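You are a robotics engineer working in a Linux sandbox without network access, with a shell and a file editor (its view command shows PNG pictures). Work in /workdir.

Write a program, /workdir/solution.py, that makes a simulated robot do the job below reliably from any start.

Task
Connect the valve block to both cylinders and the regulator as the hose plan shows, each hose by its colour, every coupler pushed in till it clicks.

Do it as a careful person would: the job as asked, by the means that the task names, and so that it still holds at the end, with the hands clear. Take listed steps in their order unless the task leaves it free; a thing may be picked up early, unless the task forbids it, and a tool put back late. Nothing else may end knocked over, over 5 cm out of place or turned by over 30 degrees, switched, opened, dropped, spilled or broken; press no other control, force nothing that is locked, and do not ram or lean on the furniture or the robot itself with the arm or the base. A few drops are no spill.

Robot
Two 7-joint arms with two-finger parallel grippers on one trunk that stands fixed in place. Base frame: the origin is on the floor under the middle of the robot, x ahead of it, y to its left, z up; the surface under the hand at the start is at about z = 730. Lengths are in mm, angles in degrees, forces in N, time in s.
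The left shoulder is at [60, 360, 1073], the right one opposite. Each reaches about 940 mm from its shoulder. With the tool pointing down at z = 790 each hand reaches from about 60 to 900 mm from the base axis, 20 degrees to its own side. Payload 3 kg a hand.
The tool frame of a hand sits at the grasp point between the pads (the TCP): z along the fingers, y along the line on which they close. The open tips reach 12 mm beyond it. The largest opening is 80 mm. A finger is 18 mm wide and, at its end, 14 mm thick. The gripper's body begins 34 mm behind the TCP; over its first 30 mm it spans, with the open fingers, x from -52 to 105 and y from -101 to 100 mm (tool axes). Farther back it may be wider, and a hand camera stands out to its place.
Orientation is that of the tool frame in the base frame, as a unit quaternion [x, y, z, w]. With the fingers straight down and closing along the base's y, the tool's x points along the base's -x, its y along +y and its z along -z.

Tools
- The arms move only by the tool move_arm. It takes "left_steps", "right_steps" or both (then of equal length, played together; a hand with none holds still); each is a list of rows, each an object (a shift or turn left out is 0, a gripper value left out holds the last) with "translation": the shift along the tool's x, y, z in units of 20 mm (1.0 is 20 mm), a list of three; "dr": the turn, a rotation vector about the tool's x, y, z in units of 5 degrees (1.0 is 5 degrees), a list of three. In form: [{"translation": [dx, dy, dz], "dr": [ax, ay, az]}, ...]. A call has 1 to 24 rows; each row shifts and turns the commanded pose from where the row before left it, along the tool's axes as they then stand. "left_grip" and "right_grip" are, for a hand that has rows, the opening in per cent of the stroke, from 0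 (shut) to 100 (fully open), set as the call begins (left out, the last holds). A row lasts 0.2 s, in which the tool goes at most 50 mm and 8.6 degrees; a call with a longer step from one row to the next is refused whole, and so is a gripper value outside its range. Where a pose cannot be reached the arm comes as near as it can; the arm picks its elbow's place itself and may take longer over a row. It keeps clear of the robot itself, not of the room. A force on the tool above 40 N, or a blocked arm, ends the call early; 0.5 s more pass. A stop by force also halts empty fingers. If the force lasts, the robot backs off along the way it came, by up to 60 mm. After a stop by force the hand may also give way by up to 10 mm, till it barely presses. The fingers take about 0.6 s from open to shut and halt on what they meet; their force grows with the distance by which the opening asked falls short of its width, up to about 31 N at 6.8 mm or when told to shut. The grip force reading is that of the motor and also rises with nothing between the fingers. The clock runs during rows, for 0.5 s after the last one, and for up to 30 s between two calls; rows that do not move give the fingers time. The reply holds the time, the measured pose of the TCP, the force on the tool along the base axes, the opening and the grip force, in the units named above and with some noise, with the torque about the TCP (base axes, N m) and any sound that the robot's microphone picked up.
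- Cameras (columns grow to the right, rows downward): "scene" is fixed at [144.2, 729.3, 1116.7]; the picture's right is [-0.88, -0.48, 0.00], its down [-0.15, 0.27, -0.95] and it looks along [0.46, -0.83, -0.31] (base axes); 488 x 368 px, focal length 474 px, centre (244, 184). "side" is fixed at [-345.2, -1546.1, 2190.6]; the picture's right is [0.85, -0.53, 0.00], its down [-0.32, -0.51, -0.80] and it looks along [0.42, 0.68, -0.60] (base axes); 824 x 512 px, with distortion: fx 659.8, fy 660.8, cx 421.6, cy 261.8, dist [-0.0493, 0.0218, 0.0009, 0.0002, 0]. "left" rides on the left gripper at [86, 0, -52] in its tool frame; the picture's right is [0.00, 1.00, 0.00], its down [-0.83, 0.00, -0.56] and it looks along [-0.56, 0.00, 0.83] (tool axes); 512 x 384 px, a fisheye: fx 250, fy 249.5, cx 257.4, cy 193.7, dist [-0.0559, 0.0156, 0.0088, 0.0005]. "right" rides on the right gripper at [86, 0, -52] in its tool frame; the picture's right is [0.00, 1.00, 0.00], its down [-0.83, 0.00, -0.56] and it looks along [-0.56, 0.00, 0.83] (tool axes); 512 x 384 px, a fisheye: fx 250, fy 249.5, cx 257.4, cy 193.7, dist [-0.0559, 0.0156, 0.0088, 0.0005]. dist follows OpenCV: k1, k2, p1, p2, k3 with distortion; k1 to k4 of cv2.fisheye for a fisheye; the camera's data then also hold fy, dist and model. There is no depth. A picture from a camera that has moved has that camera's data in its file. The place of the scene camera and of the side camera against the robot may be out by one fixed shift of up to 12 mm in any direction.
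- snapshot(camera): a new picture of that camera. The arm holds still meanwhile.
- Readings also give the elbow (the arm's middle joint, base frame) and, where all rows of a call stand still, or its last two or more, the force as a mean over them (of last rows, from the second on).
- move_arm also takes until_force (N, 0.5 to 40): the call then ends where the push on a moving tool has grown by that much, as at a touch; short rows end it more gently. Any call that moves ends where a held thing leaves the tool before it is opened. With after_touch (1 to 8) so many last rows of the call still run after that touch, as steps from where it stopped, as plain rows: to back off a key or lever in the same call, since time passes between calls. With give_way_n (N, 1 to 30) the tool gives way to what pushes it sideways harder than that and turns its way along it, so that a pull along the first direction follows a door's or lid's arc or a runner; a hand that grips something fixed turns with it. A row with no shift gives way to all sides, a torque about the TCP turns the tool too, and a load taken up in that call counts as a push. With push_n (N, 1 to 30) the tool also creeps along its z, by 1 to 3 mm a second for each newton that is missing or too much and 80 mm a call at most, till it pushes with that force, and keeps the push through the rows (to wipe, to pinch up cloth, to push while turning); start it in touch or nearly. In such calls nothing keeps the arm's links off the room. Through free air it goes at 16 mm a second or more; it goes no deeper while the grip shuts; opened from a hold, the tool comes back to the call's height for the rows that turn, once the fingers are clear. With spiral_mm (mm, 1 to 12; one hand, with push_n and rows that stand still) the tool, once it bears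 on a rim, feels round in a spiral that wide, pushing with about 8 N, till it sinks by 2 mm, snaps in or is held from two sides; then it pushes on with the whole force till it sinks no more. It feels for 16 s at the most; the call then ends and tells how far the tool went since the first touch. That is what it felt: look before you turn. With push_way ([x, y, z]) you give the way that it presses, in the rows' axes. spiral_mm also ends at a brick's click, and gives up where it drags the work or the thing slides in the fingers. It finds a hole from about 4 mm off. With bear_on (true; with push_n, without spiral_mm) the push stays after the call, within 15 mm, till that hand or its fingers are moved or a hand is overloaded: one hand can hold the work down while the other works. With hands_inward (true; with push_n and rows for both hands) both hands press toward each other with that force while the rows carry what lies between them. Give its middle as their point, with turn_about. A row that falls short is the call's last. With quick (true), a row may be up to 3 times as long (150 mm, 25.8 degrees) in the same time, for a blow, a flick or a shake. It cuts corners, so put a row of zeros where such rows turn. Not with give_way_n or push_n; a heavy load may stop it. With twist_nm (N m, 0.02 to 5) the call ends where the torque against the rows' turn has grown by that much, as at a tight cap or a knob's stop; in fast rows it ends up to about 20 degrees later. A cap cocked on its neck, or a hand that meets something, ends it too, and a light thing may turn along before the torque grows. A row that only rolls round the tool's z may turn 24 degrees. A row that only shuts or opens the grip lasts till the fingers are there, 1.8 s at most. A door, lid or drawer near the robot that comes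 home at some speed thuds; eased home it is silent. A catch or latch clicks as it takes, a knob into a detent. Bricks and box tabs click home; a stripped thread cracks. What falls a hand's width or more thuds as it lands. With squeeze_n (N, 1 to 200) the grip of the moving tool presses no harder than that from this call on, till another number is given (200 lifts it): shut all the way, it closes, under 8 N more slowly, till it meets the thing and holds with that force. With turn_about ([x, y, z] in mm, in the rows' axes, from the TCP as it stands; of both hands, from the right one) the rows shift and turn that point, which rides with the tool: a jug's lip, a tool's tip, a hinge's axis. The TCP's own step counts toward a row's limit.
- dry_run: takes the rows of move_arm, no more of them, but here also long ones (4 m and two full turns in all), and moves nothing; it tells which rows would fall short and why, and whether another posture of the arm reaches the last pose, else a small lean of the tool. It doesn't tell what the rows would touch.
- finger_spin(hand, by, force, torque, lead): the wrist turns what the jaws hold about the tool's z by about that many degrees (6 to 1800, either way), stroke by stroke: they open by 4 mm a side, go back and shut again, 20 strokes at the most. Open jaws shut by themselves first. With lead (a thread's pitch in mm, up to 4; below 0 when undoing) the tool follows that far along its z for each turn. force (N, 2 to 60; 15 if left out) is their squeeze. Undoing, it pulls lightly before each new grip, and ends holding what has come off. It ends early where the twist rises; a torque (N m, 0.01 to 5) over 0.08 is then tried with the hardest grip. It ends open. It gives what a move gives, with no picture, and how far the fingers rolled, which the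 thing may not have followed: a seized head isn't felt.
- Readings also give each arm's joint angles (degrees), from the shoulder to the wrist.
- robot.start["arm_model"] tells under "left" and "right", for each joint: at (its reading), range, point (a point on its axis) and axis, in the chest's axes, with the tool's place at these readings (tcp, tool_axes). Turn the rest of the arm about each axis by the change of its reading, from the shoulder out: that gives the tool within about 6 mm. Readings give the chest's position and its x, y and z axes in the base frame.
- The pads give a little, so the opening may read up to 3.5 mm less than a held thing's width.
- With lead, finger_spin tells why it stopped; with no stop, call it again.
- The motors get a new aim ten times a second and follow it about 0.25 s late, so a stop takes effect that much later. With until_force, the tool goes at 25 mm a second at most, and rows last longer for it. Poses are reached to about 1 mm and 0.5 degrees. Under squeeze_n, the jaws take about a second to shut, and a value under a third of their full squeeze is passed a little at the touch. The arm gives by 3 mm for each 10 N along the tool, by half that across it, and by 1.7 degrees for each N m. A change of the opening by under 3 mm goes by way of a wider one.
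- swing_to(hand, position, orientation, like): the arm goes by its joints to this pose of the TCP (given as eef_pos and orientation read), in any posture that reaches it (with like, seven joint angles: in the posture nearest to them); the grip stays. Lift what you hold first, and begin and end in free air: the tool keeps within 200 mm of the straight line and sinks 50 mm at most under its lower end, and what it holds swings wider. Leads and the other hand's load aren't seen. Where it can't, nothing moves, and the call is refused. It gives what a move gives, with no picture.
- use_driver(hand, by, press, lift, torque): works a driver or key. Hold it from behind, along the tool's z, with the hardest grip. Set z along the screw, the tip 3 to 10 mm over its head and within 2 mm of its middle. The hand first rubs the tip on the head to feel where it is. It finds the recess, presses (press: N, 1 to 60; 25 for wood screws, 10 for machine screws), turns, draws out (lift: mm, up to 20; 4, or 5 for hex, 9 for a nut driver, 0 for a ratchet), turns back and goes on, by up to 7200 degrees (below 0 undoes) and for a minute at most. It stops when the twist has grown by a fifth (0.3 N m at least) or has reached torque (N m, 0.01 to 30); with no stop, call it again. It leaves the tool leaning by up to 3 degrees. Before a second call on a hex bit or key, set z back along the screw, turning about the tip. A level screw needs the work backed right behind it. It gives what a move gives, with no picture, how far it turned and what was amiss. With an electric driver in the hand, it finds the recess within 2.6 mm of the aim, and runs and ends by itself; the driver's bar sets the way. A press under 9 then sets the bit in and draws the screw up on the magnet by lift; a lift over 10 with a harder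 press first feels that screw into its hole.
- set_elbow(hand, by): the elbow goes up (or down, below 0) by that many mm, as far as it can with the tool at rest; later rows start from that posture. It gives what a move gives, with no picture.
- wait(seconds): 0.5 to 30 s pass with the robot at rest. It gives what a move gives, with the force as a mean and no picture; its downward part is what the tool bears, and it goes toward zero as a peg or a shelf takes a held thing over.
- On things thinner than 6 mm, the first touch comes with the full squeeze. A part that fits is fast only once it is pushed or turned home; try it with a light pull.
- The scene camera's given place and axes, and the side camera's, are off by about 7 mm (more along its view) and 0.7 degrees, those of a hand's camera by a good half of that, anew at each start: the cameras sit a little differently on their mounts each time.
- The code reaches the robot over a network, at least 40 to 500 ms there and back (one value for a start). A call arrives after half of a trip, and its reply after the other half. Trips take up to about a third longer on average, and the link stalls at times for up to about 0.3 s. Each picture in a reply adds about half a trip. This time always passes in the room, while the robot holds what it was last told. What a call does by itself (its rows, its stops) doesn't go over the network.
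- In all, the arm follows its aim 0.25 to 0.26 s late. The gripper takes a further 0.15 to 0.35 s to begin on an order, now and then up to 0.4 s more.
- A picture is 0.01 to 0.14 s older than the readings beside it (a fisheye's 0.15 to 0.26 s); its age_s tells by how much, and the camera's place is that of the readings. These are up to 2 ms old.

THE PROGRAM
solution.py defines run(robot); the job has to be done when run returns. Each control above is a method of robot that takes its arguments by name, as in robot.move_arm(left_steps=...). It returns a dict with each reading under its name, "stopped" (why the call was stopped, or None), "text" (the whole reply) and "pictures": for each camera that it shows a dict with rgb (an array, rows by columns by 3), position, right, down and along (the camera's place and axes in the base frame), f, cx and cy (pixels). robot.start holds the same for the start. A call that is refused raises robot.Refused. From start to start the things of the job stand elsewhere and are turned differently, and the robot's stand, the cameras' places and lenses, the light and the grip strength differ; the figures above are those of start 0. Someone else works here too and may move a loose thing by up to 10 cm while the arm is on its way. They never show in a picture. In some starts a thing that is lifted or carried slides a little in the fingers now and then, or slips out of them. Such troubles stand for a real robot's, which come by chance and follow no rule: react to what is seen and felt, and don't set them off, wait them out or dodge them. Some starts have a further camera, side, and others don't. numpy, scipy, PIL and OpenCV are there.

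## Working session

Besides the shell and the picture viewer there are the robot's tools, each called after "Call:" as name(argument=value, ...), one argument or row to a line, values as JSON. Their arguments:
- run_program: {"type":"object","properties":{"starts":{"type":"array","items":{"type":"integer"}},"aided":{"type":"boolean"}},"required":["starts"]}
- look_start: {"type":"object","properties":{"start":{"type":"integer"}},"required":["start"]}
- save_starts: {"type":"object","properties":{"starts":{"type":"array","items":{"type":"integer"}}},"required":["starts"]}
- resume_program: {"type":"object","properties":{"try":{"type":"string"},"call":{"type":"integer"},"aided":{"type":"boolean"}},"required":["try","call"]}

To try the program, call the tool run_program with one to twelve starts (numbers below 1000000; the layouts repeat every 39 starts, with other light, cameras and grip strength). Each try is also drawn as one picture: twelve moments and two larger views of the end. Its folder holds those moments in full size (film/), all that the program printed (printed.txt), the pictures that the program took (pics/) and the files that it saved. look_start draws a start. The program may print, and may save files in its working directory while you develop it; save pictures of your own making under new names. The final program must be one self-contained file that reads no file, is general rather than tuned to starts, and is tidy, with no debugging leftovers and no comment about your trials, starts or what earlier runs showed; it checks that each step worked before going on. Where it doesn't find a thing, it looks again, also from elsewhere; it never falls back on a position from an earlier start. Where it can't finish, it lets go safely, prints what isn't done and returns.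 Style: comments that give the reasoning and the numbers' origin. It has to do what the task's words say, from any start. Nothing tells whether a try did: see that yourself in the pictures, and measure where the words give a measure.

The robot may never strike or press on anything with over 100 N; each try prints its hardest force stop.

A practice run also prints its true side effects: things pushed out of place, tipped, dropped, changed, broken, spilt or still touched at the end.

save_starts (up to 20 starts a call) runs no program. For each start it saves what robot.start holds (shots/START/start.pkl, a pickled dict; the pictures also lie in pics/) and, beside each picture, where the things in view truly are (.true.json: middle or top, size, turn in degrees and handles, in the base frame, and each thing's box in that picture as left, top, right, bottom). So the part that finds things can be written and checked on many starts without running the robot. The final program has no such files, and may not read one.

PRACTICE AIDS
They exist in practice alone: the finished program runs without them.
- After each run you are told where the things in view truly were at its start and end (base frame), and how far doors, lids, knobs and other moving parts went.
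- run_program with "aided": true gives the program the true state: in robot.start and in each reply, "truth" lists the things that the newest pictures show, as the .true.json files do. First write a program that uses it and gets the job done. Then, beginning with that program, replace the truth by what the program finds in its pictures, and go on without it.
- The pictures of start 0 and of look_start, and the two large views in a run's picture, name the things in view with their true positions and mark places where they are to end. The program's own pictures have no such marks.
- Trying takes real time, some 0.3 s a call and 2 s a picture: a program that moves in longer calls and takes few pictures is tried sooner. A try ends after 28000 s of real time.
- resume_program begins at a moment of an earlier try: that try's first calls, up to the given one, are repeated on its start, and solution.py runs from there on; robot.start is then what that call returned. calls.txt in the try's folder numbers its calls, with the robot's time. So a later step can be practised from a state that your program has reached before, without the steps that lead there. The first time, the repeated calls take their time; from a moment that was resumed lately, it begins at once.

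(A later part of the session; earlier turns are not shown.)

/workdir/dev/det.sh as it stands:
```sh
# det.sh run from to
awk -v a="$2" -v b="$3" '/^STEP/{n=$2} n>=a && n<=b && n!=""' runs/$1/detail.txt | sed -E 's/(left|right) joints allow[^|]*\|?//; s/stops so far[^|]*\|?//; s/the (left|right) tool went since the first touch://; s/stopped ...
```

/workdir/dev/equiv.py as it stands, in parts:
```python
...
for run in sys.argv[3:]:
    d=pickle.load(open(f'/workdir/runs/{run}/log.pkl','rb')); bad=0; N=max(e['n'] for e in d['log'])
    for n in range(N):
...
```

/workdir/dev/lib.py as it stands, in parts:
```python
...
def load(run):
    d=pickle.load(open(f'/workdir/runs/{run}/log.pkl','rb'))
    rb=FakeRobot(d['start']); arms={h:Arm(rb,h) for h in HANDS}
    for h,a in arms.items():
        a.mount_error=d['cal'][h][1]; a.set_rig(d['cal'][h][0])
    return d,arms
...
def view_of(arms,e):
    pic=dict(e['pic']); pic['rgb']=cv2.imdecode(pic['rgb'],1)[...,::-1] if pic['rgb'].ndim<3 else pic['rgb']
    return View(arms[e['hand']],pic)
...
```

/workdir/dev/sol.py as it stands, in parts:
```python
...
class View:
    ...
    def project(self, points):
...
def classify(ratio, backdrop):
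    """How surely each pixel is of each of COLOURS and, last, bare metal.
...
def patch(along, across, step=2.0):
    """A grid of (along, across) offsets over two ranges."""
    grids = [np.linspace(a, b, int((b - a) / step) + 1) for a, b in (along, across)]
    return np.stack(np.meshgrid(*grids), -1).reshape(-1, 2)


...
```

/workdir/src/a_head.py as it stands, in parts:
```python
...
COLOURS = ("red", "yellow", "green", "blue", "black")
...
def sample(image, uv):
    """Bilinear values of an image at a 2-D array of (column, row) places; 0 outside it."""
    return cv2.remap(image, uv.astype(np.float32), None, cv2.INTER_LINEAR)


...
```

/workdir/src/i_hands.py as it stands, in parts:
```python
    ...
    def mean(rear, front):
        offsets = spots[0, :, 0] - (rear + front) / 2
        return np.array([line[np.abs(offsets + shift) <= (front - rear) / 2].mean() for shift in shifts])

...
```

```bash
cd /workdir && cat > dev/held.py <<'EOF'
import sys; sys.path.insert(0,'/workdir')
from dev.lib import *
import pickle
items=[]
for path in sorted(glob.glob('/workdir/runs/01[789]_*')+glob.glob('/workdir/runs/02*')):
    run=path.split('/')[-1]
    try: d,arms=load(run)
    except FileNotFoundError: continue
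    steps={int(l.split()[1]):l.split()[2:5] for l in open(f'{path}/detail.txt') if l.startswith('STEP')}
    for e in d['log']:
        if e['n'] in steps and steps[e['n']][0]=='plug' and 12<e['width']<18 and e['pose'][2]<100:
            v=view_of(arms,e)
            g=np.insert(np.stack(np.meshgrid(np.arange(-50,30,0.5),np.arange(-20,20.1,0.5),indexing='ij'),-1),2,-4.5,-1)
            im=sample(v.rgb,v.project(e['pose'][:3]+g))
            spots=np.insert(patch((-33,-24),(-3,3),1),2,-4.5,1)
            ratio=sample(v.rgb,v.project(e['pose'][:3]+spots)[None])/e['table']
            sh=classify(ratio.astype(np.float32),1.0)[0,:,:4].mean(0)
            items.append(dict(run=run,n=e['n'],colour=COLOURS.index(steps[e['n']][1]),im=im,table=e['table'],sh=sh,w=e['width']))
pickle.dump(items,open('/workdir/dev/held.pkl','wb')); print(len(items))
EOF
python dev/held.py; python - <<'EOF'
import pickle, numpy as np, cv2
it=pickle.load(open('/workdir/dev/held.pkl','rb'))
col=[i for i in it if i['colour']<4]; bl=[i for i in it if i['colour']==4]
col.sort(key=lambda i:i['sh'][i['colour']]); bl.sort(key=lambda i:-i['sh'].max())
print([round(float(i['sh'][i['colour']]),2) for i in col[:30]], np.median([i['sh'][i['colour']] for i in col]))
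print([round(float(i['sh'].max()),2) for i in bl[:15]])
tiles=[]
for i in col[:12]+col[150:152]+bl[:7]:
    im=cv2.resize(np.clip(i['im'][::-1,::-1],0,255).astype(np.uint8),None,fx=2.5,fy=2.5)
    cv2.rectangle(im,(int((20-3)*5),int((30+24)*5)),(int(23*5),int(63*5)),(255,0,255),1)
    cv2.putText(im,f"{i['run'][1:3]}s{i['run'][9:]} {i['n']} {i['sh'].max():.2f}",(3,16),0,0.55,(255,255,255),2); tiles.append(im)
cv2.imwrite('/workdir/view/a.png',np.vstack([np.hstack(tiles[k:k+7]) for k in (0,7,14)])[...,::-1])
EOF
```

```text
362
[0.09, 0.26, 0.37, 0.39, 0.43, 0.46, 0.47, 0.53, 0.54, 0.55, 0.55, 0.55, 0.57, 0.57, 0.57, 0.57, 0.57, 0.57, 0.57, 0.57, 0.57, 0.58, 0.58, 0.58, 0.58, 0.58, 0.58, 0.59, 0.59, 0.59] 0.7099305
[0.22, 0.21, 0.2, 0.19, 0.16, 0.15, 0.14, 0.14, 0.13, 0.13, 0.11, 0.1, 0.1, 0.09, 0.08]
```

View /workdir/view/a.png

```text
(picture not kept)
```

```bash
cd /workdir && f(){ bash dev/det.sh 020_start$1 $2 $2 230 | grep -v "plan (" | sed -E 's/ j \[[^]]*\]//; s/head pan[^|]*//' | sed -n "$3"; echo; }; f 17 16 '1p;5,18p'; f 35 23 '1p;5,18p'; f 36 18 '1p;5,18p'; f 41 17 '1,9p'; f 36 15 '1,9p'; grep -n "passed its limit" runs/020_start36/detail.txt | cut -c1-120
```

```text
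STEP 16 plug black right 5 [-208, 76, 14, 81, 15, 0] [-20, -40, 52, 0, 15, 0]
769.1 r 5 {'until_force': 5} [-207.6, 77.2, 17.3, 81.0, 15.0, 0.1] F [-0.2, -0.5, 0.7] w 25.5 
770.1 r 2 {'until_force': 3} [-207.7, 77.4, 15.0, 81.0, 15.0, 0.1] F [0.5, -0.3, 0.2] w 25.5 
771.7 r 4 0 [-207.6, 77.4, 15.2, 81.0, 15.0, 0.1] F [-0.2, -0.1, 0.5] w 15.7 
776.1 r 19 [-50.2, -38.6, 80.1, 0.4, 15.1, -0.1] F [-0.0, 0.9, 0.1] w 15.6 
778.4 r 8 {'until_force': 6} [-39.3, -37.9, 53.4, 0.4, 15.1, -0.1] F [-0.7, 0.2, -0.1] w 15.6 
779.2 r 1 [-39.5, -40.0, 53.4, 0.4, 15.1, -0.1] F [-0.1, 0.2, -0.4] w 15.6 
785.9 r 3 {'push_n': 20, 'spiral_mm': 7} [-22.3, -39.5, 49.6, 0.3, 13.6, -0.5] F [-7.7, 0.3, -0.5] w 14.0   [8.9, 0.1, -2.0] | stop3 it sank and bears again, or is held from two sides
787.4 r 3 21 [-22.3, -39.5, 49.6, 0.3, 13.6, -0.5] F [0.1, 0.1, 0.2] w 21.2 
788.2 r 1 {'until_force': 10} [-25.1, -39.8, 50.4, 0.1, 14.8, 0.1] F [-0.8, -1.0, 0.2] w 21.2 
789.8 r 4 0 [-25.6, -39.9, 50.1, 0.1, 15.2, 0.4] F [-0.7, -0.5, -0.0] w 14.0 
798.5 r 3 {'push_n': 28, 'spiral_mm': 3} [-20.6, -40.1, 51.8, 1.5, 13.0, -0.2] F [-8.9, 0.3, 1.0] w 13.9   [4.8, -0.2, 1.5] | heard: snap | stop3 it sank and bears again, or is held from two sides
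800.1 r 3 22 [-20.1, -40.0, 51.2, 1.5, 13.0, -0.2] F [-0.2, 0.2, -0.1] w 22.2 
801.3 r 3 [-19.8, -40.0, 76.5, 1.5, 13.0, -0.2] F [-0.4, -0.6, 0.1] w 22.2 
802.4 r 3 [-21.1, -39.2, 149.1, 1.5, 13.0, -0.2] F [-0.6, 0.4, 1.1] w 22.2 

STEP 23 plug yellow right 7 [-343, -223, 14, -101, 15, 0] [-20, -170, 52, 0, 15, 0]
1192.3 r 5 {'until_force': 5} [-344.6, -222.6, 17.6, -100.8, 15.3, 0.2] F [-0.7, 0.3, -0.1] w 25.7 
1193.3 r 2 {'until_force': 3} [-343.8, -222.8, 15.6, -100.8, 15.2, 0.1] F [-0.6, 0.0, 0.8] w 25.7 
1195.1 r 4 0 [-343.8, -222.9, 15.6, -100.8, 15.2, 0.1] F [-0.2, 0.1, 0.2] w 15.6 
1200.1 r 21 [-50.2, -169.5, 79.6, 0.2, 15.1, -0.1] F [-0.3, 0.7, 0.5] w 15.6 
1202.4 r 8 {'until_force': 6} [-38.8, -170.0, 52.7, 0.1, 15.1, -0.3] F [0.3, 0.8, 0.3] w 15.6 
1221.6 r 3 {'push_n': 20, 'spiral_mm': 7} [-23.0, -171.0, 51.5, 1.8, 14.7, -1.0] F [-7.1, -0.3, 0.4] w 15.6   [3.3, -0.6, -1.4]
1223.4 r 3 21 [-23.1, -171.0, 51.6, 1.8, 14.7, -0.9] F [-0.1, 0.1, 0.2] w 20.6 
1224.2 r 1 {'until_force': 10} [-21.8, -170.6, 54.2, 0.1, 15.5, -0.3] F [-0.7, -0.1, -1.6] w 20.6 
1225.0 r 1 [-23.8, -169.7, 52.0, 0.0, 15.5, -0.1] F [-1.3, 0.4, 0.5] w 20.6 
1225.7 r 1 [-24.6, -169.3, 52.4, 0.2, 15.5, -0.1] F [0.5, -0.4, -0.8] w 20.6 
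1227.5 r 4 0 [-25.1, -169.8, 52.3, 0.0, 15.6, 0.1] F [-1.0, -0.8, 0.2] w 15.4 
1235.3 r 3 {'push_n': 28, 'spiral_mm': 3} [-22.0, -171.4, 53.2, 2.3, 13.9, -0.6] F [-8.2, -0.5, 1.2] w 15.4   [3.1, -1.5, 0.9] | heard: snap | stop3 it sank and bears again, or is held from two
1237.1 r 3 22 [-22.0, -171.5, 53.3, 2.3, 13.9, -0.6] F [-0.1, -0.1, -0.1] w 21.5 
1238.2 r 3 [-21.2, -172.3, 78.8, 2.3, 14.0, -0.6] F [1.1, -0.0, 0.0] w 21.5 

STEP 18 plug green left 0 [-234, 302, 14, 70, 15, 0] [-20, 310, 52, 0, 15, 0]
861.9 l 5 {'until_force': 5} [-234.1, 302.4, 18.9, 70.1, 15.4, -0.1] F [-0.2, 0.4, 0.2] w 25.8  
863.3 l 4 {'until_force': 3} [-234.1, 302.9, 15.7, 70.2, 15.3, -0.1] F [0.2, -0.3, 1.3] w 25.8  
864.9 l 4 0 [-234.2, 303.0, 15.7, 70.2, 15.3, -0.1] F [-0.1, -0.0, 0.0] w 15.4  
868.9 l 17 [-49.9, 311.8, 80.8, -0.0, 15.2, 0.3] F [-0.6, -0.7, -0.3] w 13.8  
871.3 l 8 {'until_force': 6} [-38.8, 311.7, 54.2, -0.1, 15.1, 0.5] F [0.2, 0.3, -0.2] w 13.8  
872.1 l 1 [-38.5, 310.8, 54.1, -0.1, 15.1, 0.5] F [0.4, -0.5, -1.0] w 13.8  
872.9 l 1 [-38.7, 311.1, 52.8, -0.1, 15.1, 0.5] F [0.2, -0.7, -0.5] w 13.8  
881.4 l 3 {'push_n': 20, 'spiral_mm': 7} [-22.0, 310.1, 49.1, -0.1, 14.1, 0.5] F [-7.5, -0.1, 0.3] w 13.8   [9.1, -0.1, -3.1] |  stop3 it sank and bears again, or is held from two sides
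883.0 l 3 21 [-22.1, 310.1, 49.1, -0.1, 14.1, 0.5] F [-0.0, -0.1, 0.3] w 20.9  
883.8 l 1 {'until_force': 10} [-25.2, 310.2, 50.9, 0.1, 15.2, -0.1] F [0.1, -0.3, 0.4] w 20.9  
885.6 l 4 0 [-25.3, 310.3, 50.9, 0.1, 15.2, -0.1] F [-0.1, 0.3, 0.2] w 13.9  
894.4 l 3 {'push_n': 28, 'spiral_mm': 3} [-21.2, 310.3, 52.4, -0.1, 12.5, 0.2] F [-8.7, 0.0, 1.2] w 13.8   [4.0, 0.1, 1.6] | heard: snap |  stop3 it sank and bears again, or is held from two sides
896.0 l 3 22 [-20.6, 310.1, 51.6, -0.1, 12.4, 0.2] F [-1.2, -0.2, 0.6] w 21.8  
897.2 l 3 [-20.7, 310.5, 76.3, -0.1, 12.4, 0.2] F [-1.6, -0.2, -0.2] w 21.8  

STEP 17 plug black right 8 [-338, -354, 14, -101, 15, 0] [-20, -290, 52, 0, 15, 0]
828.1 r 17 26.0 [-337.5, -353.6, 124.3, -101.4, 14.8, 0.1] F [-0.7, -0.4, 0.0] w 25.7 
829.8 r 5 [-337.1, -353.6, 39.6, -101.3, 14.9, 0.1] F [-1.1, -0.0, -0.3] w 25.7 
830.6 r 1 [-338.5, -353.9, 41.8, -101.1, 14.8, 0.1] F [-0.4, -0.4, 0.2] w 25.7 
832.4 r 5 {'until_force': 5} [-338.6, -353.7, 22.5, -101.2, 14.8, 0.1] F [0.1, -0.7, 2.1] w 25.3  stop5 touch
833.4 r 1 {'until_force': 5} [-338.6, -353.7, 22.6, -101.2, 14.8, 0.1] F [0.3, -1.0, 1.1] w 25.3  stop1 touch
834.8 r 3 31.3 [-338.6, -353.8, 23.0, -101.1, 14.8, -0.1] F [-0.1, -1.2, 2.3] w 31.7 
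836.0 r 3 [-338.2, -353.2, 47.6, -101.1, 14.7, -0.0] F [0.5, -0.8, 0.4] w 31.7 
837.5 r 4 [-337.4, -353.1, 148.0, -101.1, 14.9, -0.1] F [0.7, 0.2, -0.1] w 31.7 

STEP 15 shift green left [-296, 328, 12, -92, 0, 0] [-227, 302, 12, -105, 0, 0]
741.0 l 14 26.0 [-295.6, 327.1, 125.0, -91.9, -0.1, 0.2] F [0.1, -0.1, 0.6] w 26.4 
742.7 l 5 [-295.1, 326.2, 41.9, -91.8, -0.2, 0.2] F [-1.3, 0.9, 0.6] w 26.4 
743.5 l 1 [-295.6, 327.5, 41.9, -91.7, -0.2, 0.2] F [-0.7, -1.2, 0.7] w 26.4 
745.4 l 6 {'until_force': 5} [-295.8, 328.0, 20.8, -91.8, -0.2, 0.1] F [-0.6, 0.1, 0.7] w 26.4   stop6 the force on the tool passed its limit at 40 N (the readings are from after the stop)
746.4 l 1 {'until_force': 5} [-295.8, 328.2, 20.7, -91.8, -0.2, 0.1] F [0.0, 0.2, 1.7] w 26.4   stop1 touch
748.1 l 3 32.4 [-295.7, 328.2, 20.9, -91.8, -0.2, 0.1] F [0.7, -0.0, 0.9] w 32.3  
749.3 l 3 [-296.0, 327.2, 44.9, -91.8, -0.2, 0.1] F [0.4, 0.9, 0.4] w 32.5  
750.7 l 4 [-295.9, 328.2, 148.5, -91.8, -0.2, 0.1] F [-0.2, -0.3, 0.0] w 32.5  

334:     745.4 l 6 {'until_force': 5} None [-295.8, 328.0, 20.8, -91.8, -0.2, 0.1] F [-0.6, 0.1, 0.7] w 26.4 j [9, 20, -
```

```bash
cd /workdir && cat > dev/rolls.py <<'EOF'
import re, glob, collections, numpy as np, sys
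R=[]
for f in sorted(glob.glob('runs/01[789]_*/detail.txt')+glob.glob('runs/02*/detail.txt')):
    cur=None
    for l in open(f):
        if l.startswith('STEP'):
            s=l.split(); p=eval(l[l.index('['):l.index(']')+1]); lean=p[4]
            cur=dict(run=f[5:-11],n=s[1],kind=s[2],z0=12.5*np.cos(np.radians(lean))+8*abs(np.sin(np.radians(lean))),lean=lean,w=[],snap=None,yaw=p[3])
            if s[2]=='plug': R.append(cur)
            continue
        m=re.match(r'\s+[\d.]+ ([lr]) (\d+) (\{[^}]*\}) (\S+) \[([^\]]*)\].* w ([\d.]+) ',l)
        if not m or not cur: continue
        if m[4]=='0' and 'h' not in cur: cur['h']=float(m[5].split(',')[2])-cur['z0']; cur['w'].append(float(m[6]))
        elif 'h' in cur and cur['snap'] is None and m[4]=='None':
            if 'spiral' in m[3]: cur['snap']='snap' in l; cur['wp']=float(m[6])
            elif len(cur['w'])<2: cur['w'].append(float(m[6]))
R=[r for r in R if len(r['w'])==2 and r['w'][0]>15 and r['w'][1]>12 and r['w'][1]<18]
for lo,hi in ((-1,.5),(.5,1),(1,1.5),(1.5,2),(2,4)):
    S=[r for r in R if lo<=r['h']<hi]
    print(lo,hi,len(S),'rolled in carry',sum(r['w'][1]<14.6 for r in S),'no snap',sum(r['snap'] is False for r in S),'narrow after press',sum(r.get('wp',16)<14.6 for r in S))
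print([(r['run'],r['n'],round(r['h'],1),r['lean'],r['yaw']) for r in R if r['w'][1]<14.6])
EOF
python dev/rolls.py
```

```text
-1 0.5 97 rolled in carry 0 no snap 5 narrow after press 5
0.5 1 91 rolled in carry 0 no snap 2 narrow after press 1
1 1.5 95 rolled in carry 1 no snap 3 narrow after press 3
1.5 2 67 rolled in carry 4 no snap 1 narrow after press 3
2 4 24 rolled in carry 1 no snap 0 narrow after press 0
[('019_start24', '12', np.float64(2.0), 15, -87), ('020_start32', '17', np.float64(1.6), 15, -105), ('020_start32', '19', np.float64(1.8), 15, -83), ('020_start36', '18', np.float64(1.6), 15, 70), ('020_start36', '25', np.float64(1.1), 15, -87), ('020_start83', '11', np.float64(2.2), 15, 82)]
```

```bash
cd /workdir; ls; ls src; wc -l src/*; cat build.sh
```

```text
__pycache__
build.sh
dev
old
pics
runs
shots
solution.py
src
start0
view
a_head.py
b_arm.py
c_view.py
d_rig.py
e_colour.py
f_plan.py
g_table.py
h_planner.py
i_hands.py
j_job.py
z_debug.py
  100 src/a_head.py
  132 src/b_arm.py
   46 src/c_view.py
   78 src/d_rig.py
   31 src/e_colour.py
   33 src/f_plan.py
  181 src/g_table.py
  296 src/h_planner.py
  173 src/i_hands.py
  193 src/j_job.py
   88 src/z_debug.py
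 1351 total
#!/bin/bash
cd /workdir
if [ "$1" = final ]; then cat src/[a-y]_*.py > solution.py; else cat src/[a-z]_*.py > solution.py; fi
python -m py_compile solution.py && wc -l solution.py
```

```bash
cd /workdir; cat src/i_hands.py
```

```text
# ---------------------------------------------------------------------------- doing a step

HOVER_Z = 125.0     # from here up the gripper may turn anywhere in front of the rig
LOW_Z = 42.0        # the fingertips are still above anything that lies on the table
# A gripped coupler reads 15.6 or, rolled on its side, 13.8; a hose reads 5 and two hoses 11.
COUPLER_WIDTHS, HOSE_WIDTHS = (12.5, 18.0), (2.5, 8.0)


def at_height(pose, z):
    return np.r_[pose[:2], z, pose[3:]]


def must(done, trouble):
    if not done:
        raise Setback(trouble)


def touch_down(arm, pose, opening, on_hose=False):
    """Lower the fingers to just over the table or, with on_hose, at least to a hose's top.

    They keep off the table, as the stiff arm jolts when they close while touching it.
    """
    def height():
        return arm.pose()[2] - pose[2]

    must(arm.go(at_height(pose, HOVER_Z), opening=opening), "the arm didn't get there")
    must(arm.go(at_height(pose, LOW_Z), step=20), "the way down is blocked")
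    arm.settle(at_height(pose, LOW_Z))
    for _ in range(2):      # the first stop may be for a hose that gives way
        if arm.travel(shifted(arm.aim, z=4 - height()), step=5, until_force=5):
            arm.travel(shifted(arm.aim, z=1.5 - height()), step=1, until_force=3)
            break
    must(height() < (8 if on_hose else 3.8), "something lies under the fingers")


def grip(arm, widths):
    arm.still(4, opening=0)
    must(widths[0] < arm.width() < widths[1], "the fingers didn't close on it alone")


def carry(arm, *poses, **options):
    width = arm.width()
    arrived = arm.go(*poses, **options)
    must(arm.width() > 0.7 * width, "it slipped out of the fingers")
    must(arrived, "the arm was stopped")


def lay_down(arm, pose):
    """Lower what is held to a pose on the table, or till it rests on something."""
    arm.travel(at_height(pose, min(arm.aim[2], LOW_Z)), step=15)
    arm.travel(shifted(pose, z=2.5), step=5, until_force=5)


def let_go(arm):
    """Open wide enough for any hose between the fingers to pass, and go straight up."""
    arm.still(3, opening=max(22, arm.width() + 6))
    arm.aim = arm.pose()
    arm.travel(shifted(arm.aim, z=25), step=12)
    arm.travel(at_height(arm.aim, max(arm.aim[2], 150)), step=30)


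def rake(job, step):
    arm, (start, finish) = step.arm, step.way
    touch_down(arm, start, 0, on_hose=True)
    drawn = arm.travel(shifted(finish, z=2), step=5, until_force=12)
    arm.travel(shifted(arm.aim, x=5, z=6))      # upward, or the leaning fingertips would dig in
    must(drawn, "the hose is caught")


def shift(job, step):
    arm, (start, *aloft, finish) = step.arm, step.way
    pinch = step.opening == PINCH_OPENING
    touch_down(arm, start, step.opening, on_hose=not pinch)
    grip(arm, HOSE_WIDTHS if pinch else COUPLER_WIDTHS)
    # Among plugged hoses a tug could draw out a coupler, which takes 30 N.
    care = {"until_force": 8, "step": 5} if job.filled.any() and start[0] > LANES[-1] - 20 else {"step": 18}
    try:
        carry(arm, *aloft, **care)
    except Setback:
        finish = at_height(arm.aim, start[2])
        raise
    finally:
        lay_down(arm, finish)


def plug(job, step):
    arm, (start, seat) = step.arm, step.way
    touch_down(arm, start, GRIP_OPENING)
    grip(arm, COUPLER_WIDTHS)
    seat = shifted(seat, z=arm.pose()[2] - start[2])
    # High up the hose passes over the earlier loops instead of pushing them.
    before = at_height(shifted(seat, x=-60), HOVER_Z)
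    try:
        carry(arm, at_height(start, HOVER_Z), before, shifted(seat, x=-30, z=26), step=25)
        must(held_colour(arm) == step.colour, "it is another hose's coupler")
        push_home(arm, seat)
    except Setback:
        if arm.width() > HOSE_WIDTHS[0]:        # put back whatever is still held
            if arm.aim[0] > before[0]:
                arm.go(np.r_[before[0], arm.aim[1:]], step=10)
            arm.go(at_height(arm.aim, HOVER_Z), at_height(start, HOVER_Z), step=25)
            lay_down(arm, start)
        raise
    job.filled[step.port] = True


def held_colour(arm):
    """The colour of the hose just behind the held coupler, which itself is in the shade.

    A coloured hose fills over half of the patch; the bluish metal beside it under a quarter.
    """
    view = arm.look()
    spots = np.insert(patch((-33, -24), (-3, 3), 1), 2, -4.5, 1)        # from the TCP
    ratio = sample(view.rgb, view.project(arm.pose()[:3] + spots)[None]) / arm.table_colour
    shares = classify(ratio.astype(np.float32), 1.0)[0, :, :COLOURS.index("black")].mean(0)
    return shares.argmax() if shares.max() > 0.38 else COLOURS.index("black")


def press(arm, force, spiral):
    """Feel for the hole with the coupler's tip and push; whether it clicked."""
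    reply = arm.still(3, push_n=force, spiral_mm=spiral, push_way=(tool_axes(arm.aim).T @ [1, 0, 0]).tolist())
    arm.aim = arm.pose()
    must(arm.width() > HOSE_WIDTHS[1], "it slipped out of the fingers")
    return any(line.startswith("heard") and "snap" in line for line in reply["text"].splitlines())


def press_again(arm, seat):
    """Grip a coupler anew that sticks in its port short of the click, and push harder."""
    for _ in range(2):
        arm.still(3, opening=21)
        must(arm.travel(shifted(seat, x=-5, z=-2), step=5, until_force=10), "the fingers don't get round it")
        arm.settle(shifted(seat, x=-5, z=-2))
        grip(arm, COUPLER_WIDTHS)
        if press(arm, 28, 3):
            return True
    return False


def push_home(arm, seat):
    """Bring the tip to 6 mm before its port and press; then once more with a wider search."""
    front = shifted(seat, x=BODY_END - TIP_END - 6)
    for spiral in (7, 12):
        for force in (6, 10):
            if arm.travel(shifted(front, x=-6), front, step=5, until_force=force):
                break
        arm.settle(front)
        if press(arm, 20, spiral) or (arm.aim[0] > seat[0] - 8 and press_again(arm, seat)):
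            return
        arm.travel(np.r_[front[0], arm.aim[1:]], step=5)
    raise Setback("the coupler didn't go in")


def stand_off(view, port):
    """How far short of home a coupler stands in a port; None if there is none.

    Its ferrule, 27 to 37 before the port when home, is bright in all of R, G and B; the hexagon
    and the hose on either side are dark in one at least.
    """
    spots = np.insert(patch((-70, -8), (-1, 1), 0.5), 2, 5, 1).reshape(5, -1, 3)
    ratio = sample(view.rgb, view.project(PORTS[port] + spots)) / view.arm.table_colour
    line, shifts = np.log(ratio.min(-1).mean(0) + 0.05), np.arange(-3, 15, 0.5)

    def mean(rear, front):
        offsets = spots[0, :, 0] - (rear + front) / 2
        return np.array([line[np.abs(offsets + shift) <= (front - rear) / 2].mean() for shift in shifts])

    contrast = mean(-37, -27) - np.maximum(mean(-26, -16), mean(-46, -38))
    return shifts[contrast.argmax()] if contrast.max() > 0.4 else None


ACTIONS = {"plug": plug, "shift": shift, "rake": rake}
```

```bash
cd /workdir; cat src/a_head.py src/b_arm.py src/c_view.py src/d_rig.py src/e_colour.py src/f_plan.py
```

```text
"""Connect the air hoses of a pneumatic rig as its hose plan shows.

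1. The hands' cameras find the row of ports, calibrate themselves on it and read the plan.
2. The hoses are taken off their heap and laid out side by side, each in a lane of its own.
   One that lies too near the rail to be gripped is raked out first.
3. Hose by hose, both couplers are picked up and pushed into their ports till they click.
4. Every port is looked at from close by, and a coupler that stands out is pressed again.

Each step is chosen from a new survey of the table and a close look at its site. That checks
the step before it, and takes care of a hose that has slipped or has been moved.

Lengths are in mm, angles in degrees, forces in N. Nearly all geometry is in the rig frame:
its origin is on the table under the middle valve port, x runs into the ports, y to the
left, z up. A tool pose is (x, y, z, yaw, lean, roll): all angles 0 is fingers down with
the camera on the robot's side, and lean tips the fingers forward.
"""
from dataclasses import dataclass
from itertools import islice, product

import cv2
import numpy as np
from scipy import ndimage
from scipy.optimize import least_squares
from scipy.spatial.transform import Rotation

HANDS = ("left", "right")
COLOURS = ("red", "yellow", "green", "blue", "black")

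TABLE_Z = 730.0     # in the base frame, from the robot's description

# The rig's build, measured in rectified close-ups of it. Its place is found anew each time.
PORT_NAMES = ("CLAMP OUT", "CLAMP IN", "1", "2", "3", "4", "P", "FEED OUT", "FEED IN", "AIR")
PORT_Y = np.array([310.0, 190, 80, 40, 0, -40, -80, -170, -290, -405])
PORT_Z = 45.0
PORTS = np.stack([0 * PORT_Y, PORT_Y, 0 * PORT_Y + PORT_Z], -1)
RING_RADII = (5.3, 9.6)     # of the blue ring round each port
# Solid parts as (x of the front, y from, y to, top); all behind a front counts as solid.
RIG_BOXES = np.array([
    [10, -465, 405, 21],      # rail
    [0, 170, 330, 71],        # CLAMP cylinder
    [0, -110, 110, 81],       # valve block
    [0, -310, -150, 71],      # FEED cylinder
    [0, -435, -375, 96],      # regulator
    [18, -375, 170, 55],      # piston rods
    [25, -70, 70, 105],       # solenoids with their buttons
    [20, -425, -385, 125],    # the regulator's knob
    [70, -500, 500, 345],     # wherever the plan may stand
], float)

# A coupler along its axis, from the middle of its coloured hexagon.
BODY_END, TIP_END, FERRULE_END = 13.0, 26.0, -23.0
LYING_Z = 7.5       # the height of its axis as it lies on the table
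# A hose is 6 thick. Its run is a row of points from one coupler's middle to the other's.
RUN_STEP, RUN_POINTS = 5.0, 103
SPAN = RUN_STEP * (RUN_POINTS - 1)


class Unfinished(Exception):
    """The job cannot go on."""


class Setback(Exception):
    """A step didn't work out; the job goes on from a new look at the table."""


def rotation(yaw, pitch=0.0, roll=0.0):
    """Axes turned by yaw about z, with x then raised by pitch, then rolled about x."""
    return Rotation.from_euler("ZYX", [yaw, -pitch, roll], degrees=True).as_matrix()


FINGERS_DOWN = np.diag([-1.0, 1.0, -1.0])


def tool_axes(pose):
    return rotation(*pose[3:]) @ FINGERS_DOWN


def tool_pose(point, yaw=0.0, lean=0.0):
    return np.array([*point, yaw, lean, 0.0])


def shifted(pose, x=0.0, y=0.0, z=0.0):
    return pose + [x, y, z, 0, 0, 0]


def heading(yaw):
    return np.stack([np.cos(np.radians(yaw)), np.sin(np.radians(yaw))], -1)


def nearest_angle(angle, near):
    return near + (angle - near + 180) % 360 - 180


def sample(image, uv):
    """Bilinear values of an image at a 2-D array of (column, row) places; 0 outside it."""
    return cv2.remap(image, uv.astype(np.float32), None, cv2.INTER_LINEAR)


def ramp(value, zero, one):
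    return np.clip((value - zero) / (one - zero), 0, 1)


# ---------------------------------------------------------------------------- arms

class Arm:
    """One arm with its gripper and camera, moved by poses in the rig frame."""

    STROKE = 80.0
    CAMERA_PLACE = np.array([86.4, 0.0, -51.8])     # in the tool frame, by the pictures' data

    def __init__(self, robot, hand):
        self.robot, self.hand, self.reply = robot, hand, robot.start
        self.side = 1 if hand == "left" else -1
        self.shoulder = np.add(robot.start["chest position"], robot.start["arm_model"][hand]["point"][0])
        self.easy_joints = list(self.read("joint angles"))
        picture = robot.start["pictures"][hand]
        place, axes = self.base_pose()
        # The TCP reading and the camera's given place disagree by a steady millimetre or so.
        self.offset = picture["position"] - (place + axes @ self.CAMERA_PLACE)
        self.mount_error = np.zeros(6)      # the camera's true seat: shift, rotation vector
        self.table_colour = None
        self.aim = np.zeros(6)
        self.set_rig(np.array([0.0, 0.0, TABLE_Z, 0.0]))

    def set_rig(self, rig):
        """Place the rig frame: (x, y, z, yaw) in the base frame, as this arm sees it."""
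        self.rig, self.rig_axes = rig, rotation(rig[3])
        self.aim = self.pose()

    def read(self, name):
        return self.reply[f"{self.hand}_{name}"]

    def base_pose(self):
        return np.array(self.read("eef_pos")), Rotation.from_quat(self.read("orientation")).as_matrix()

    def to_base(self, pose):
        return self.rig[:3] + self.rig_axes @ pose[:3], self.rig_axes @ tool_axes(pose)

    def pose(self):
        """The measured pose, its yaw counted on from the commanded one."""
        place, axes = self.base_pose()
        turn = Rotation.from_matrix(self.rig_axes.T @ axes @ FINGERS_DOWN)
        yaw, dip, roll = turn.as_euler("ZYX", degrees=True)
        return np.r_[(place - self.rig[:3]) @ self.rig_axes, nearest_angle(yaw, self.aim[3]), -dip, roll]

    def force(self):
        return np.array(self.reply.get(f"{self.hand}_mean force", self.read("force"))) @ self.rig_axes

    def width(self):
        return self.read("gripper_width")

    def strain(self, *poses):
        """How near its limits the arm comes in these poses: 1 at the edge of its reach.

        As dry_run tells, the wrist (250 behind the TCP) gets from 262 to 790 off the shoulder,
        with the hand turned from 145 outward to 160 inward of the line between the two.
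        """
        strains = []
        for pose in poses:
            place, axes = self.to_base(pose)
            x, y, _ = place - 250 * axes[:, 2] - self.shoulder
            inward = self.side * (np.degrees(np.arctan2(y, x)) - pose[3])
            strains.append(np.linalg.norm([(np.hypot(x, y) - 522) / 254, (inward - 10) / 150], 8))
        return max(strains)

    def call(self, rows, opening=None, **options):
        if opening is not None:
            options[f"{self.hand}_grip"] = min(100 * opening / self.STROKE, 100)
        self.reply = self.robot.move_arm(**{f"{self.hand}_steps": rows}, **options)
        return self.reply

    def still(self, rows=1, **options):
        return self.call([{"translation": [0, 0, 0]}] * rows, **options)

    def travel(self, *poses, step=40.0, rest=0, **options):
        """Go through the poses by at most `step` mm a row; False if stopped or fallen short.

        move_arm takes 24 rows of up to 50 mm and 8.6 degrees, in units of 20 mm and 5 degrees.
        """
        way = [self.aim]
        for pose in poses:
            change = pose - way[-1]
            count = max(np.linalg.norm(change[:3]) / step, np.abs(change[3:]).sum() / 8.0, 1)
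            way.extend(np.linspace(way[-1], pose, int(np.ceil(count)) + 1)[1:])
        way += way[-1:] * rest
        for first in range(0, len(way) - 1, 24):
            part, rows = way[first:first + 25], []
            for before, after in zip(part, part[1:]):
                axes = tool_axes(before)
                turn = Rotation.from_matrix(axes.T @ tool_axes(after)).as_rotvec(degrees=True)
                rows.append({"translation": ((after - before)[:3] @ axes / 20).tolist(),
                             "dr": (turn / 5).tolist()})
            reply = self.call(rows, **options)
            self.aim = part[-1]
            if reply["stopped"] or "out of reach" in reply["text"]:
                self.aim = self.pose()      # the robot has given up the rest of the way
                return False
        return True

    def go(self, *poses, **options):
        """Travel in free air, and make up for it if the commanded pose has drifted."""
        if not self.travel(*poses, **options):
            return False
        miss = np.abs(self.pose() - self.aim)
        if miss[:3].max() > 4 or miss[3:].max() > 1.2:      # more than joint friction explains
            self.aim = self.pose()
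            return self.travel(poses[-1], step=10)
        return True

    def settle(self, pose):
        """Trim the commanded pose, as joint friction leaves the tool up to 3 mm off."""
        for _ in range(2):
            miss = (pose - self.pose())[:3]
            if np.linalg.norm(miss) < 1.0:
                break
            self.travel(shifted(self.aim, *(0.7 * miss)))

    def look(self):
        return View(self, self.robot.snapshot(camera=self.hand)["pictures"][self.hand])

    def reset_posture(self):
        """The elbow wanders over many moves, into postures that cost the wrist its range."""
        if abs(self.read("joint angles")[2]) < 20:
            return
        place, axes = self.to_base(self.aim)
        try:
            self.reply = self.robot.swing_to(
                hand=self.hand, position=place.tolist(), like=self.easy_joints,
                orientation=Rotation.from_matrix(axes).as_quat().tolist())
        except self.robot.Refused:
            return
        self.aim = self.pose()


# ---------------------------------------------------------------------------- pictures

def picture_axes(picture):
    axes = np.array([picture["right"], picture["down"], picture["along"]]).T
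    return Rotation.from_matrix(axes).as_matrix()


class View:
    """A picture of a hand's fisheye camera, with the means to find rig points in it."""

    FINGER_ROW = 252        # the fingers and the gripper's body fill the rows below
    LENS_RADIUS = 248       # beyond this the picture is black

    def __init__(self, arm, picture):
        self.arm, self.picture = arm, picture
        self.rgb = picture["rgb"].astype(np.float32)
        self.focal = np.array([picture["f"], picture["fy"]])
        self.middle = np.array([picture["cx"], picture["cy"]])
        self.base_axes = picture_axes(picture)
        self.place_camera(arm.rig, arm.mount_error)

    def place_camera(self, rig, mount_error):
        rig_axes = rotation(rig[3])
        place = self.picture["position"] - self.arm.offset + self.base_axes @ mount_error[:3]
        twist = Rotation.from_rotvec(mount_error[3:], degrees=True).as_matrix()
        self.place = (place - rig[:3]) @ rig_axes
        self.axes = rig_axes.T @ self.base_axes @ twist

    def project(self, points):
        local = (points - self.place) @ self.axes
        across = np.hypot(local[..., 0], local[..., 1]) + 1e-9
        angle = np.arctan2(across, local[..., 2])
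        k1, k2, k3, k4 = self.picture["dist"]
        square = angle * angle
        radius = angle * (1 + square * (k1 + square * (k2 + square * (k3 + square * k4))))
        return self.middle + self.focal * local[..., :2] * (radius / across)[..., None]

    def shows(self, uv):
        """Whether these pixels are in the picture and clear of the gripper."""
        return ((uv[..., 1] > 1) & (uv[..., 1] < self.FINGER_ROW)
                & (np.linalg.norm(uv - self.middle, axis=-1) < self.LENS_RADIUS))

    def blueness(self):
        return np.log((self.rgb[..., 2] + 8) / (self.rgb[..., 0] + 8))


# ---------------------------------------------------------------------------- the rig

def find_rig(views):
    """The rig's rough (x, y, z, yaw), from views whose frame is still the table's; or None.

    Every place at the ports' height is scored for a blue ring on a plain face; the row of
    ten ports is then slid and turned over that map.
    """
    cell = 2.0
    xs, ys = np.arange(500, 900, cell), np.arange(-850, 750, cell)      # out to the arms' reach
    x, y = np.meshgrid(xs, ys, indexing="ij")
    points = np.stack([x, y, 0 * x + PORT_Z], -1)
    rings = np.zeros(x.shape, np.float32)
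    for view in views:
        blue, uv = view.blueness(), view.project(points)
        left, up = view.project(points + [0, 1, 0]) - uv, view.project(points + [0, 0, 1]) - uv
        spokes = [a * left + b * up for a, b in heading(np.arange(0, 360, 45))]
        # 7 from a port's middle is on its ring, 15 is on the face round it.
        ring = np.mean([sample(blue, uv + 7 * spoke) for spoke in spokes], 0)
        face = np.array([sample(blue, uv + 15 * spoke) for spoke in spokes])
        rings = np.maximum(rings, ramp(ring - face.max(0), 0, 0.25) * (np.ptp(face, axis=0) < 0.4))
    rings = ndimage.maximum_filter(rings, 3)
    best, rig = 5.5, None       # more than half of the ten rings must show
    for yaw in np.arange(-20, 20.1, 0.4):
        offsets = np.round(np.outer(PORT_Y, heading(yaw + 90)) / cell).astype(int)
        score = ndimage.uniform_filter(sum(np.roll(rings, -offset, (0, 1)) for offset in offsets), 3)
        i, j = np.unravel_index(score.argmax(), score.shape)
        if score[i, j] > best:
            best, rig = score[i, j], np.array([xs[i], ys[j], TABLE_Z, yaw])
    return rig


def find_ring(view, port):
    """The pixel at the middle of a port's ring, looked for within 14 mm; or None."""
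    cell, play = 0.4, 35
    span = np.arange(-27, 27.1, cell)
    y, z = np.meshgrid(span, span)
    ray = port - view.place
    too_aslant = ray[0] < 0.35 * np.linalg.norm(ray)        # over 70 degrees off the port's axis
    if too_aslant or not view.shows(view.project(port + [0, 0, 10])):
        return None
    face = sample(view.blueness(), view.project(port + np.stack([0 * y, y, z], -1)))
    radius = np.hypot(y, z)[play:-play, play:-play]
    ring = ramp(radius, RING_RADII[0] - 0.7, RING_RADII[0] + 0.7)
    ring *= ramp(radius, RING_RADII[1] + 0.7, RING_RADII[1] - 0.7)
    match = cv2.matchTemplate(face, ring.astype(np.float32), cv2.TM_CCOEFF_NORMED)
    if match.max() < 0.6:
        return None
    row, column = ndimage.center_of_mass(np.maximum(match - 0.93 * match.max(), 0))
    return view.project(port + [0, (column - play) * cell, (row - play) * cell])


def calibrate(arm, views):
    """Fit the rig's pose and the camera's seat to the rings; False if they fit badly."""
    for _ in range(2):      # the second round finds the rings in better rectified patches
        seen = [(view, port, find_ring(view, port)) for view in views for port in PORTS]
        seen = [item for item in seen if item[2] is not None]
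        if len(seen) < 16:      # three readings to each of the ten unknowns
            return False

        def misses(values):
            for view in views:
                view.place_camera(values[:4], values[4:])
            pixels = [view.project(port) - uv for view, port, uv in seen]
            # A ring is off by some 0.15 px, the seat by some 4 mm and 0.4 degrees.
            priors = np.r_[(values[2] - TABLE_Z) / 0.1, values[4:7] / 4, values[7:] / 0.5]
            return np.r_[np.ravel(pixels) / 0.15, priors]

        fit = least_squares(misses, np.r_[arm.rig, arm.mount_error], x_scale="jac")
        fit = least_squares(misses, fit.x, loss="cauchy", f_scale=2, x_scale="jac")
        spread = np.median(np.abs(misses(fit.x)))
    if spread > 3:
        return False
    arm.mount_error = fit.x[4:]
    arm.set_rig(fit.x[:4])
    return True


# ---------------------------------------------------------------------------- colours

# What red, yellow, green and blue add to a pixel's shares of R, G and B (a third each once
# the picture is divided by the table's colour), and what anything grey or black adds.
# Measured on the couplers; the division takes out each camera's own cast and brightness.
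TINTS = np.array([[0.21, -0.11, -0.09], [0.11, 0.07, -0.17],
                  [-0.13, 0.12, 0.02], [-0.22, -0.06, 0.29]], np.float32)
GREY_TINT = np.array([-0.04, -0.01, 0.06], np.float32)
METAL = len(COLOURS)


def classify(ratio, backdrop):
    """How surely each pixel is of each of COLOURS and, last, bare metal.

    `ratio` is the picture over the table's colour, `backdrop` the brightness round about.
    Black is dark or, where it glints, a dull grey; the shadows and blurred edges that line
    the coloured things look the same and are left out.
    """
    light = ratio.mean(-1) + 0.02
    tint = (ratio + 0.02) / (3 * light[..., None]) - 1 / 3
    sizes = np.linalg.norm(TINTS, axis=1)
    along = tint @ TINTS.T / sizes
    aligned = along / (np.linalg.norm(tint, axis=-1, keepdims=True) + 1e-6)
    colours = ramp(along / sizes, 0.28, 0.55) * ramp(aligned, 0.75, 0.9)
    coloured = colours.max(-1)
    grey = ramp(tint @ GREY_TINT / (GREY_TINT @ GREY_TINT), 0.3, 0.7)
    black = ramp(ratio.max(-1) / backdrop - 0.4 * grey, 0.64, 0.46)
    black *= 1 - cv2.dilate(coloured, np.ones((5, 5)))
    return np.dstack([colours, black, grey * (1 - coloured) * (1 - black)])


# ---------------------------------------------------------------------------- the hose plan

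# The share of R, G and B that the ink of each of COLOURS takes from the paper's white.
INKS = np.array([[0.08, 0.68, 0.68], [0.0, 0.12, 0.7], [0.68, 0.24, 0.55], [0.7, 0.42, 0.0], [0.7, 0.7, 0.7]])


def read_plan(view):
    """The colour that the plan gives each port, or None if the picture doesn't tell.

    The plan draws the ports to half scale as a row of dots, 239 mm up on a board that leans
    back by 25 degrees, and a line runs down from each dot. A comb with the ports' spacing is
    moved about until all its teeth lie on ink; the lines' colours are then read under them.
    """
    paper = cv2.morphologyEx(cv2.blur(view.rgb, (3, 3)), cv2.MORPH_CLOSE, np.ones((15, 15)))
    taken = cv2.GaussianBlur(np.maximum(1 - view.rgb / (paper + 1), 0), (0, 0), 0.8)
    ink = taken.max(-1)
    places = np.stack(np.meshgrid(np.arange(100, 300, 3), np.arange(-200, 200, 2)), -1).reshape(-1, 1, 2)
    best = np.zeros(len(PORTS))
    for yaw in range(-16, 17, 2):
        dots = places + np.outer(0.505 * (PORT_Y - PORT_Y.mean()), heading(yaw + 90))
        teeth = np.array([view.project(np.insert(dots - 0.42 * down * heading(yaw), 2, 239 - 0.91 * down, -1))
                          for down in (0, 22, 34)])
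        found = np.min([sample(ink, uv) for uv in teeth], 0) * view.shows(teeth[0])
        k = np.sqrt(found).sum(-1).argmax()
        if np.sqrt(found[k]).sum() > np.sqrt(best).sum():
            best, lines = found[k], sample(taken, teeth[1:, k])
    if best.min() < 0.15:       # a tooth lies on bare paper
        return None
    upper, lower = (lines @ INKS.T / np.linalg.norm(INKS, axis=1)).argmax(-1)
    in_pairs = (np.bincount(upper, minlength=len(COLOURS)) == 2).all()
    return upper if in_pairs and (upper == lower).all() else None
```

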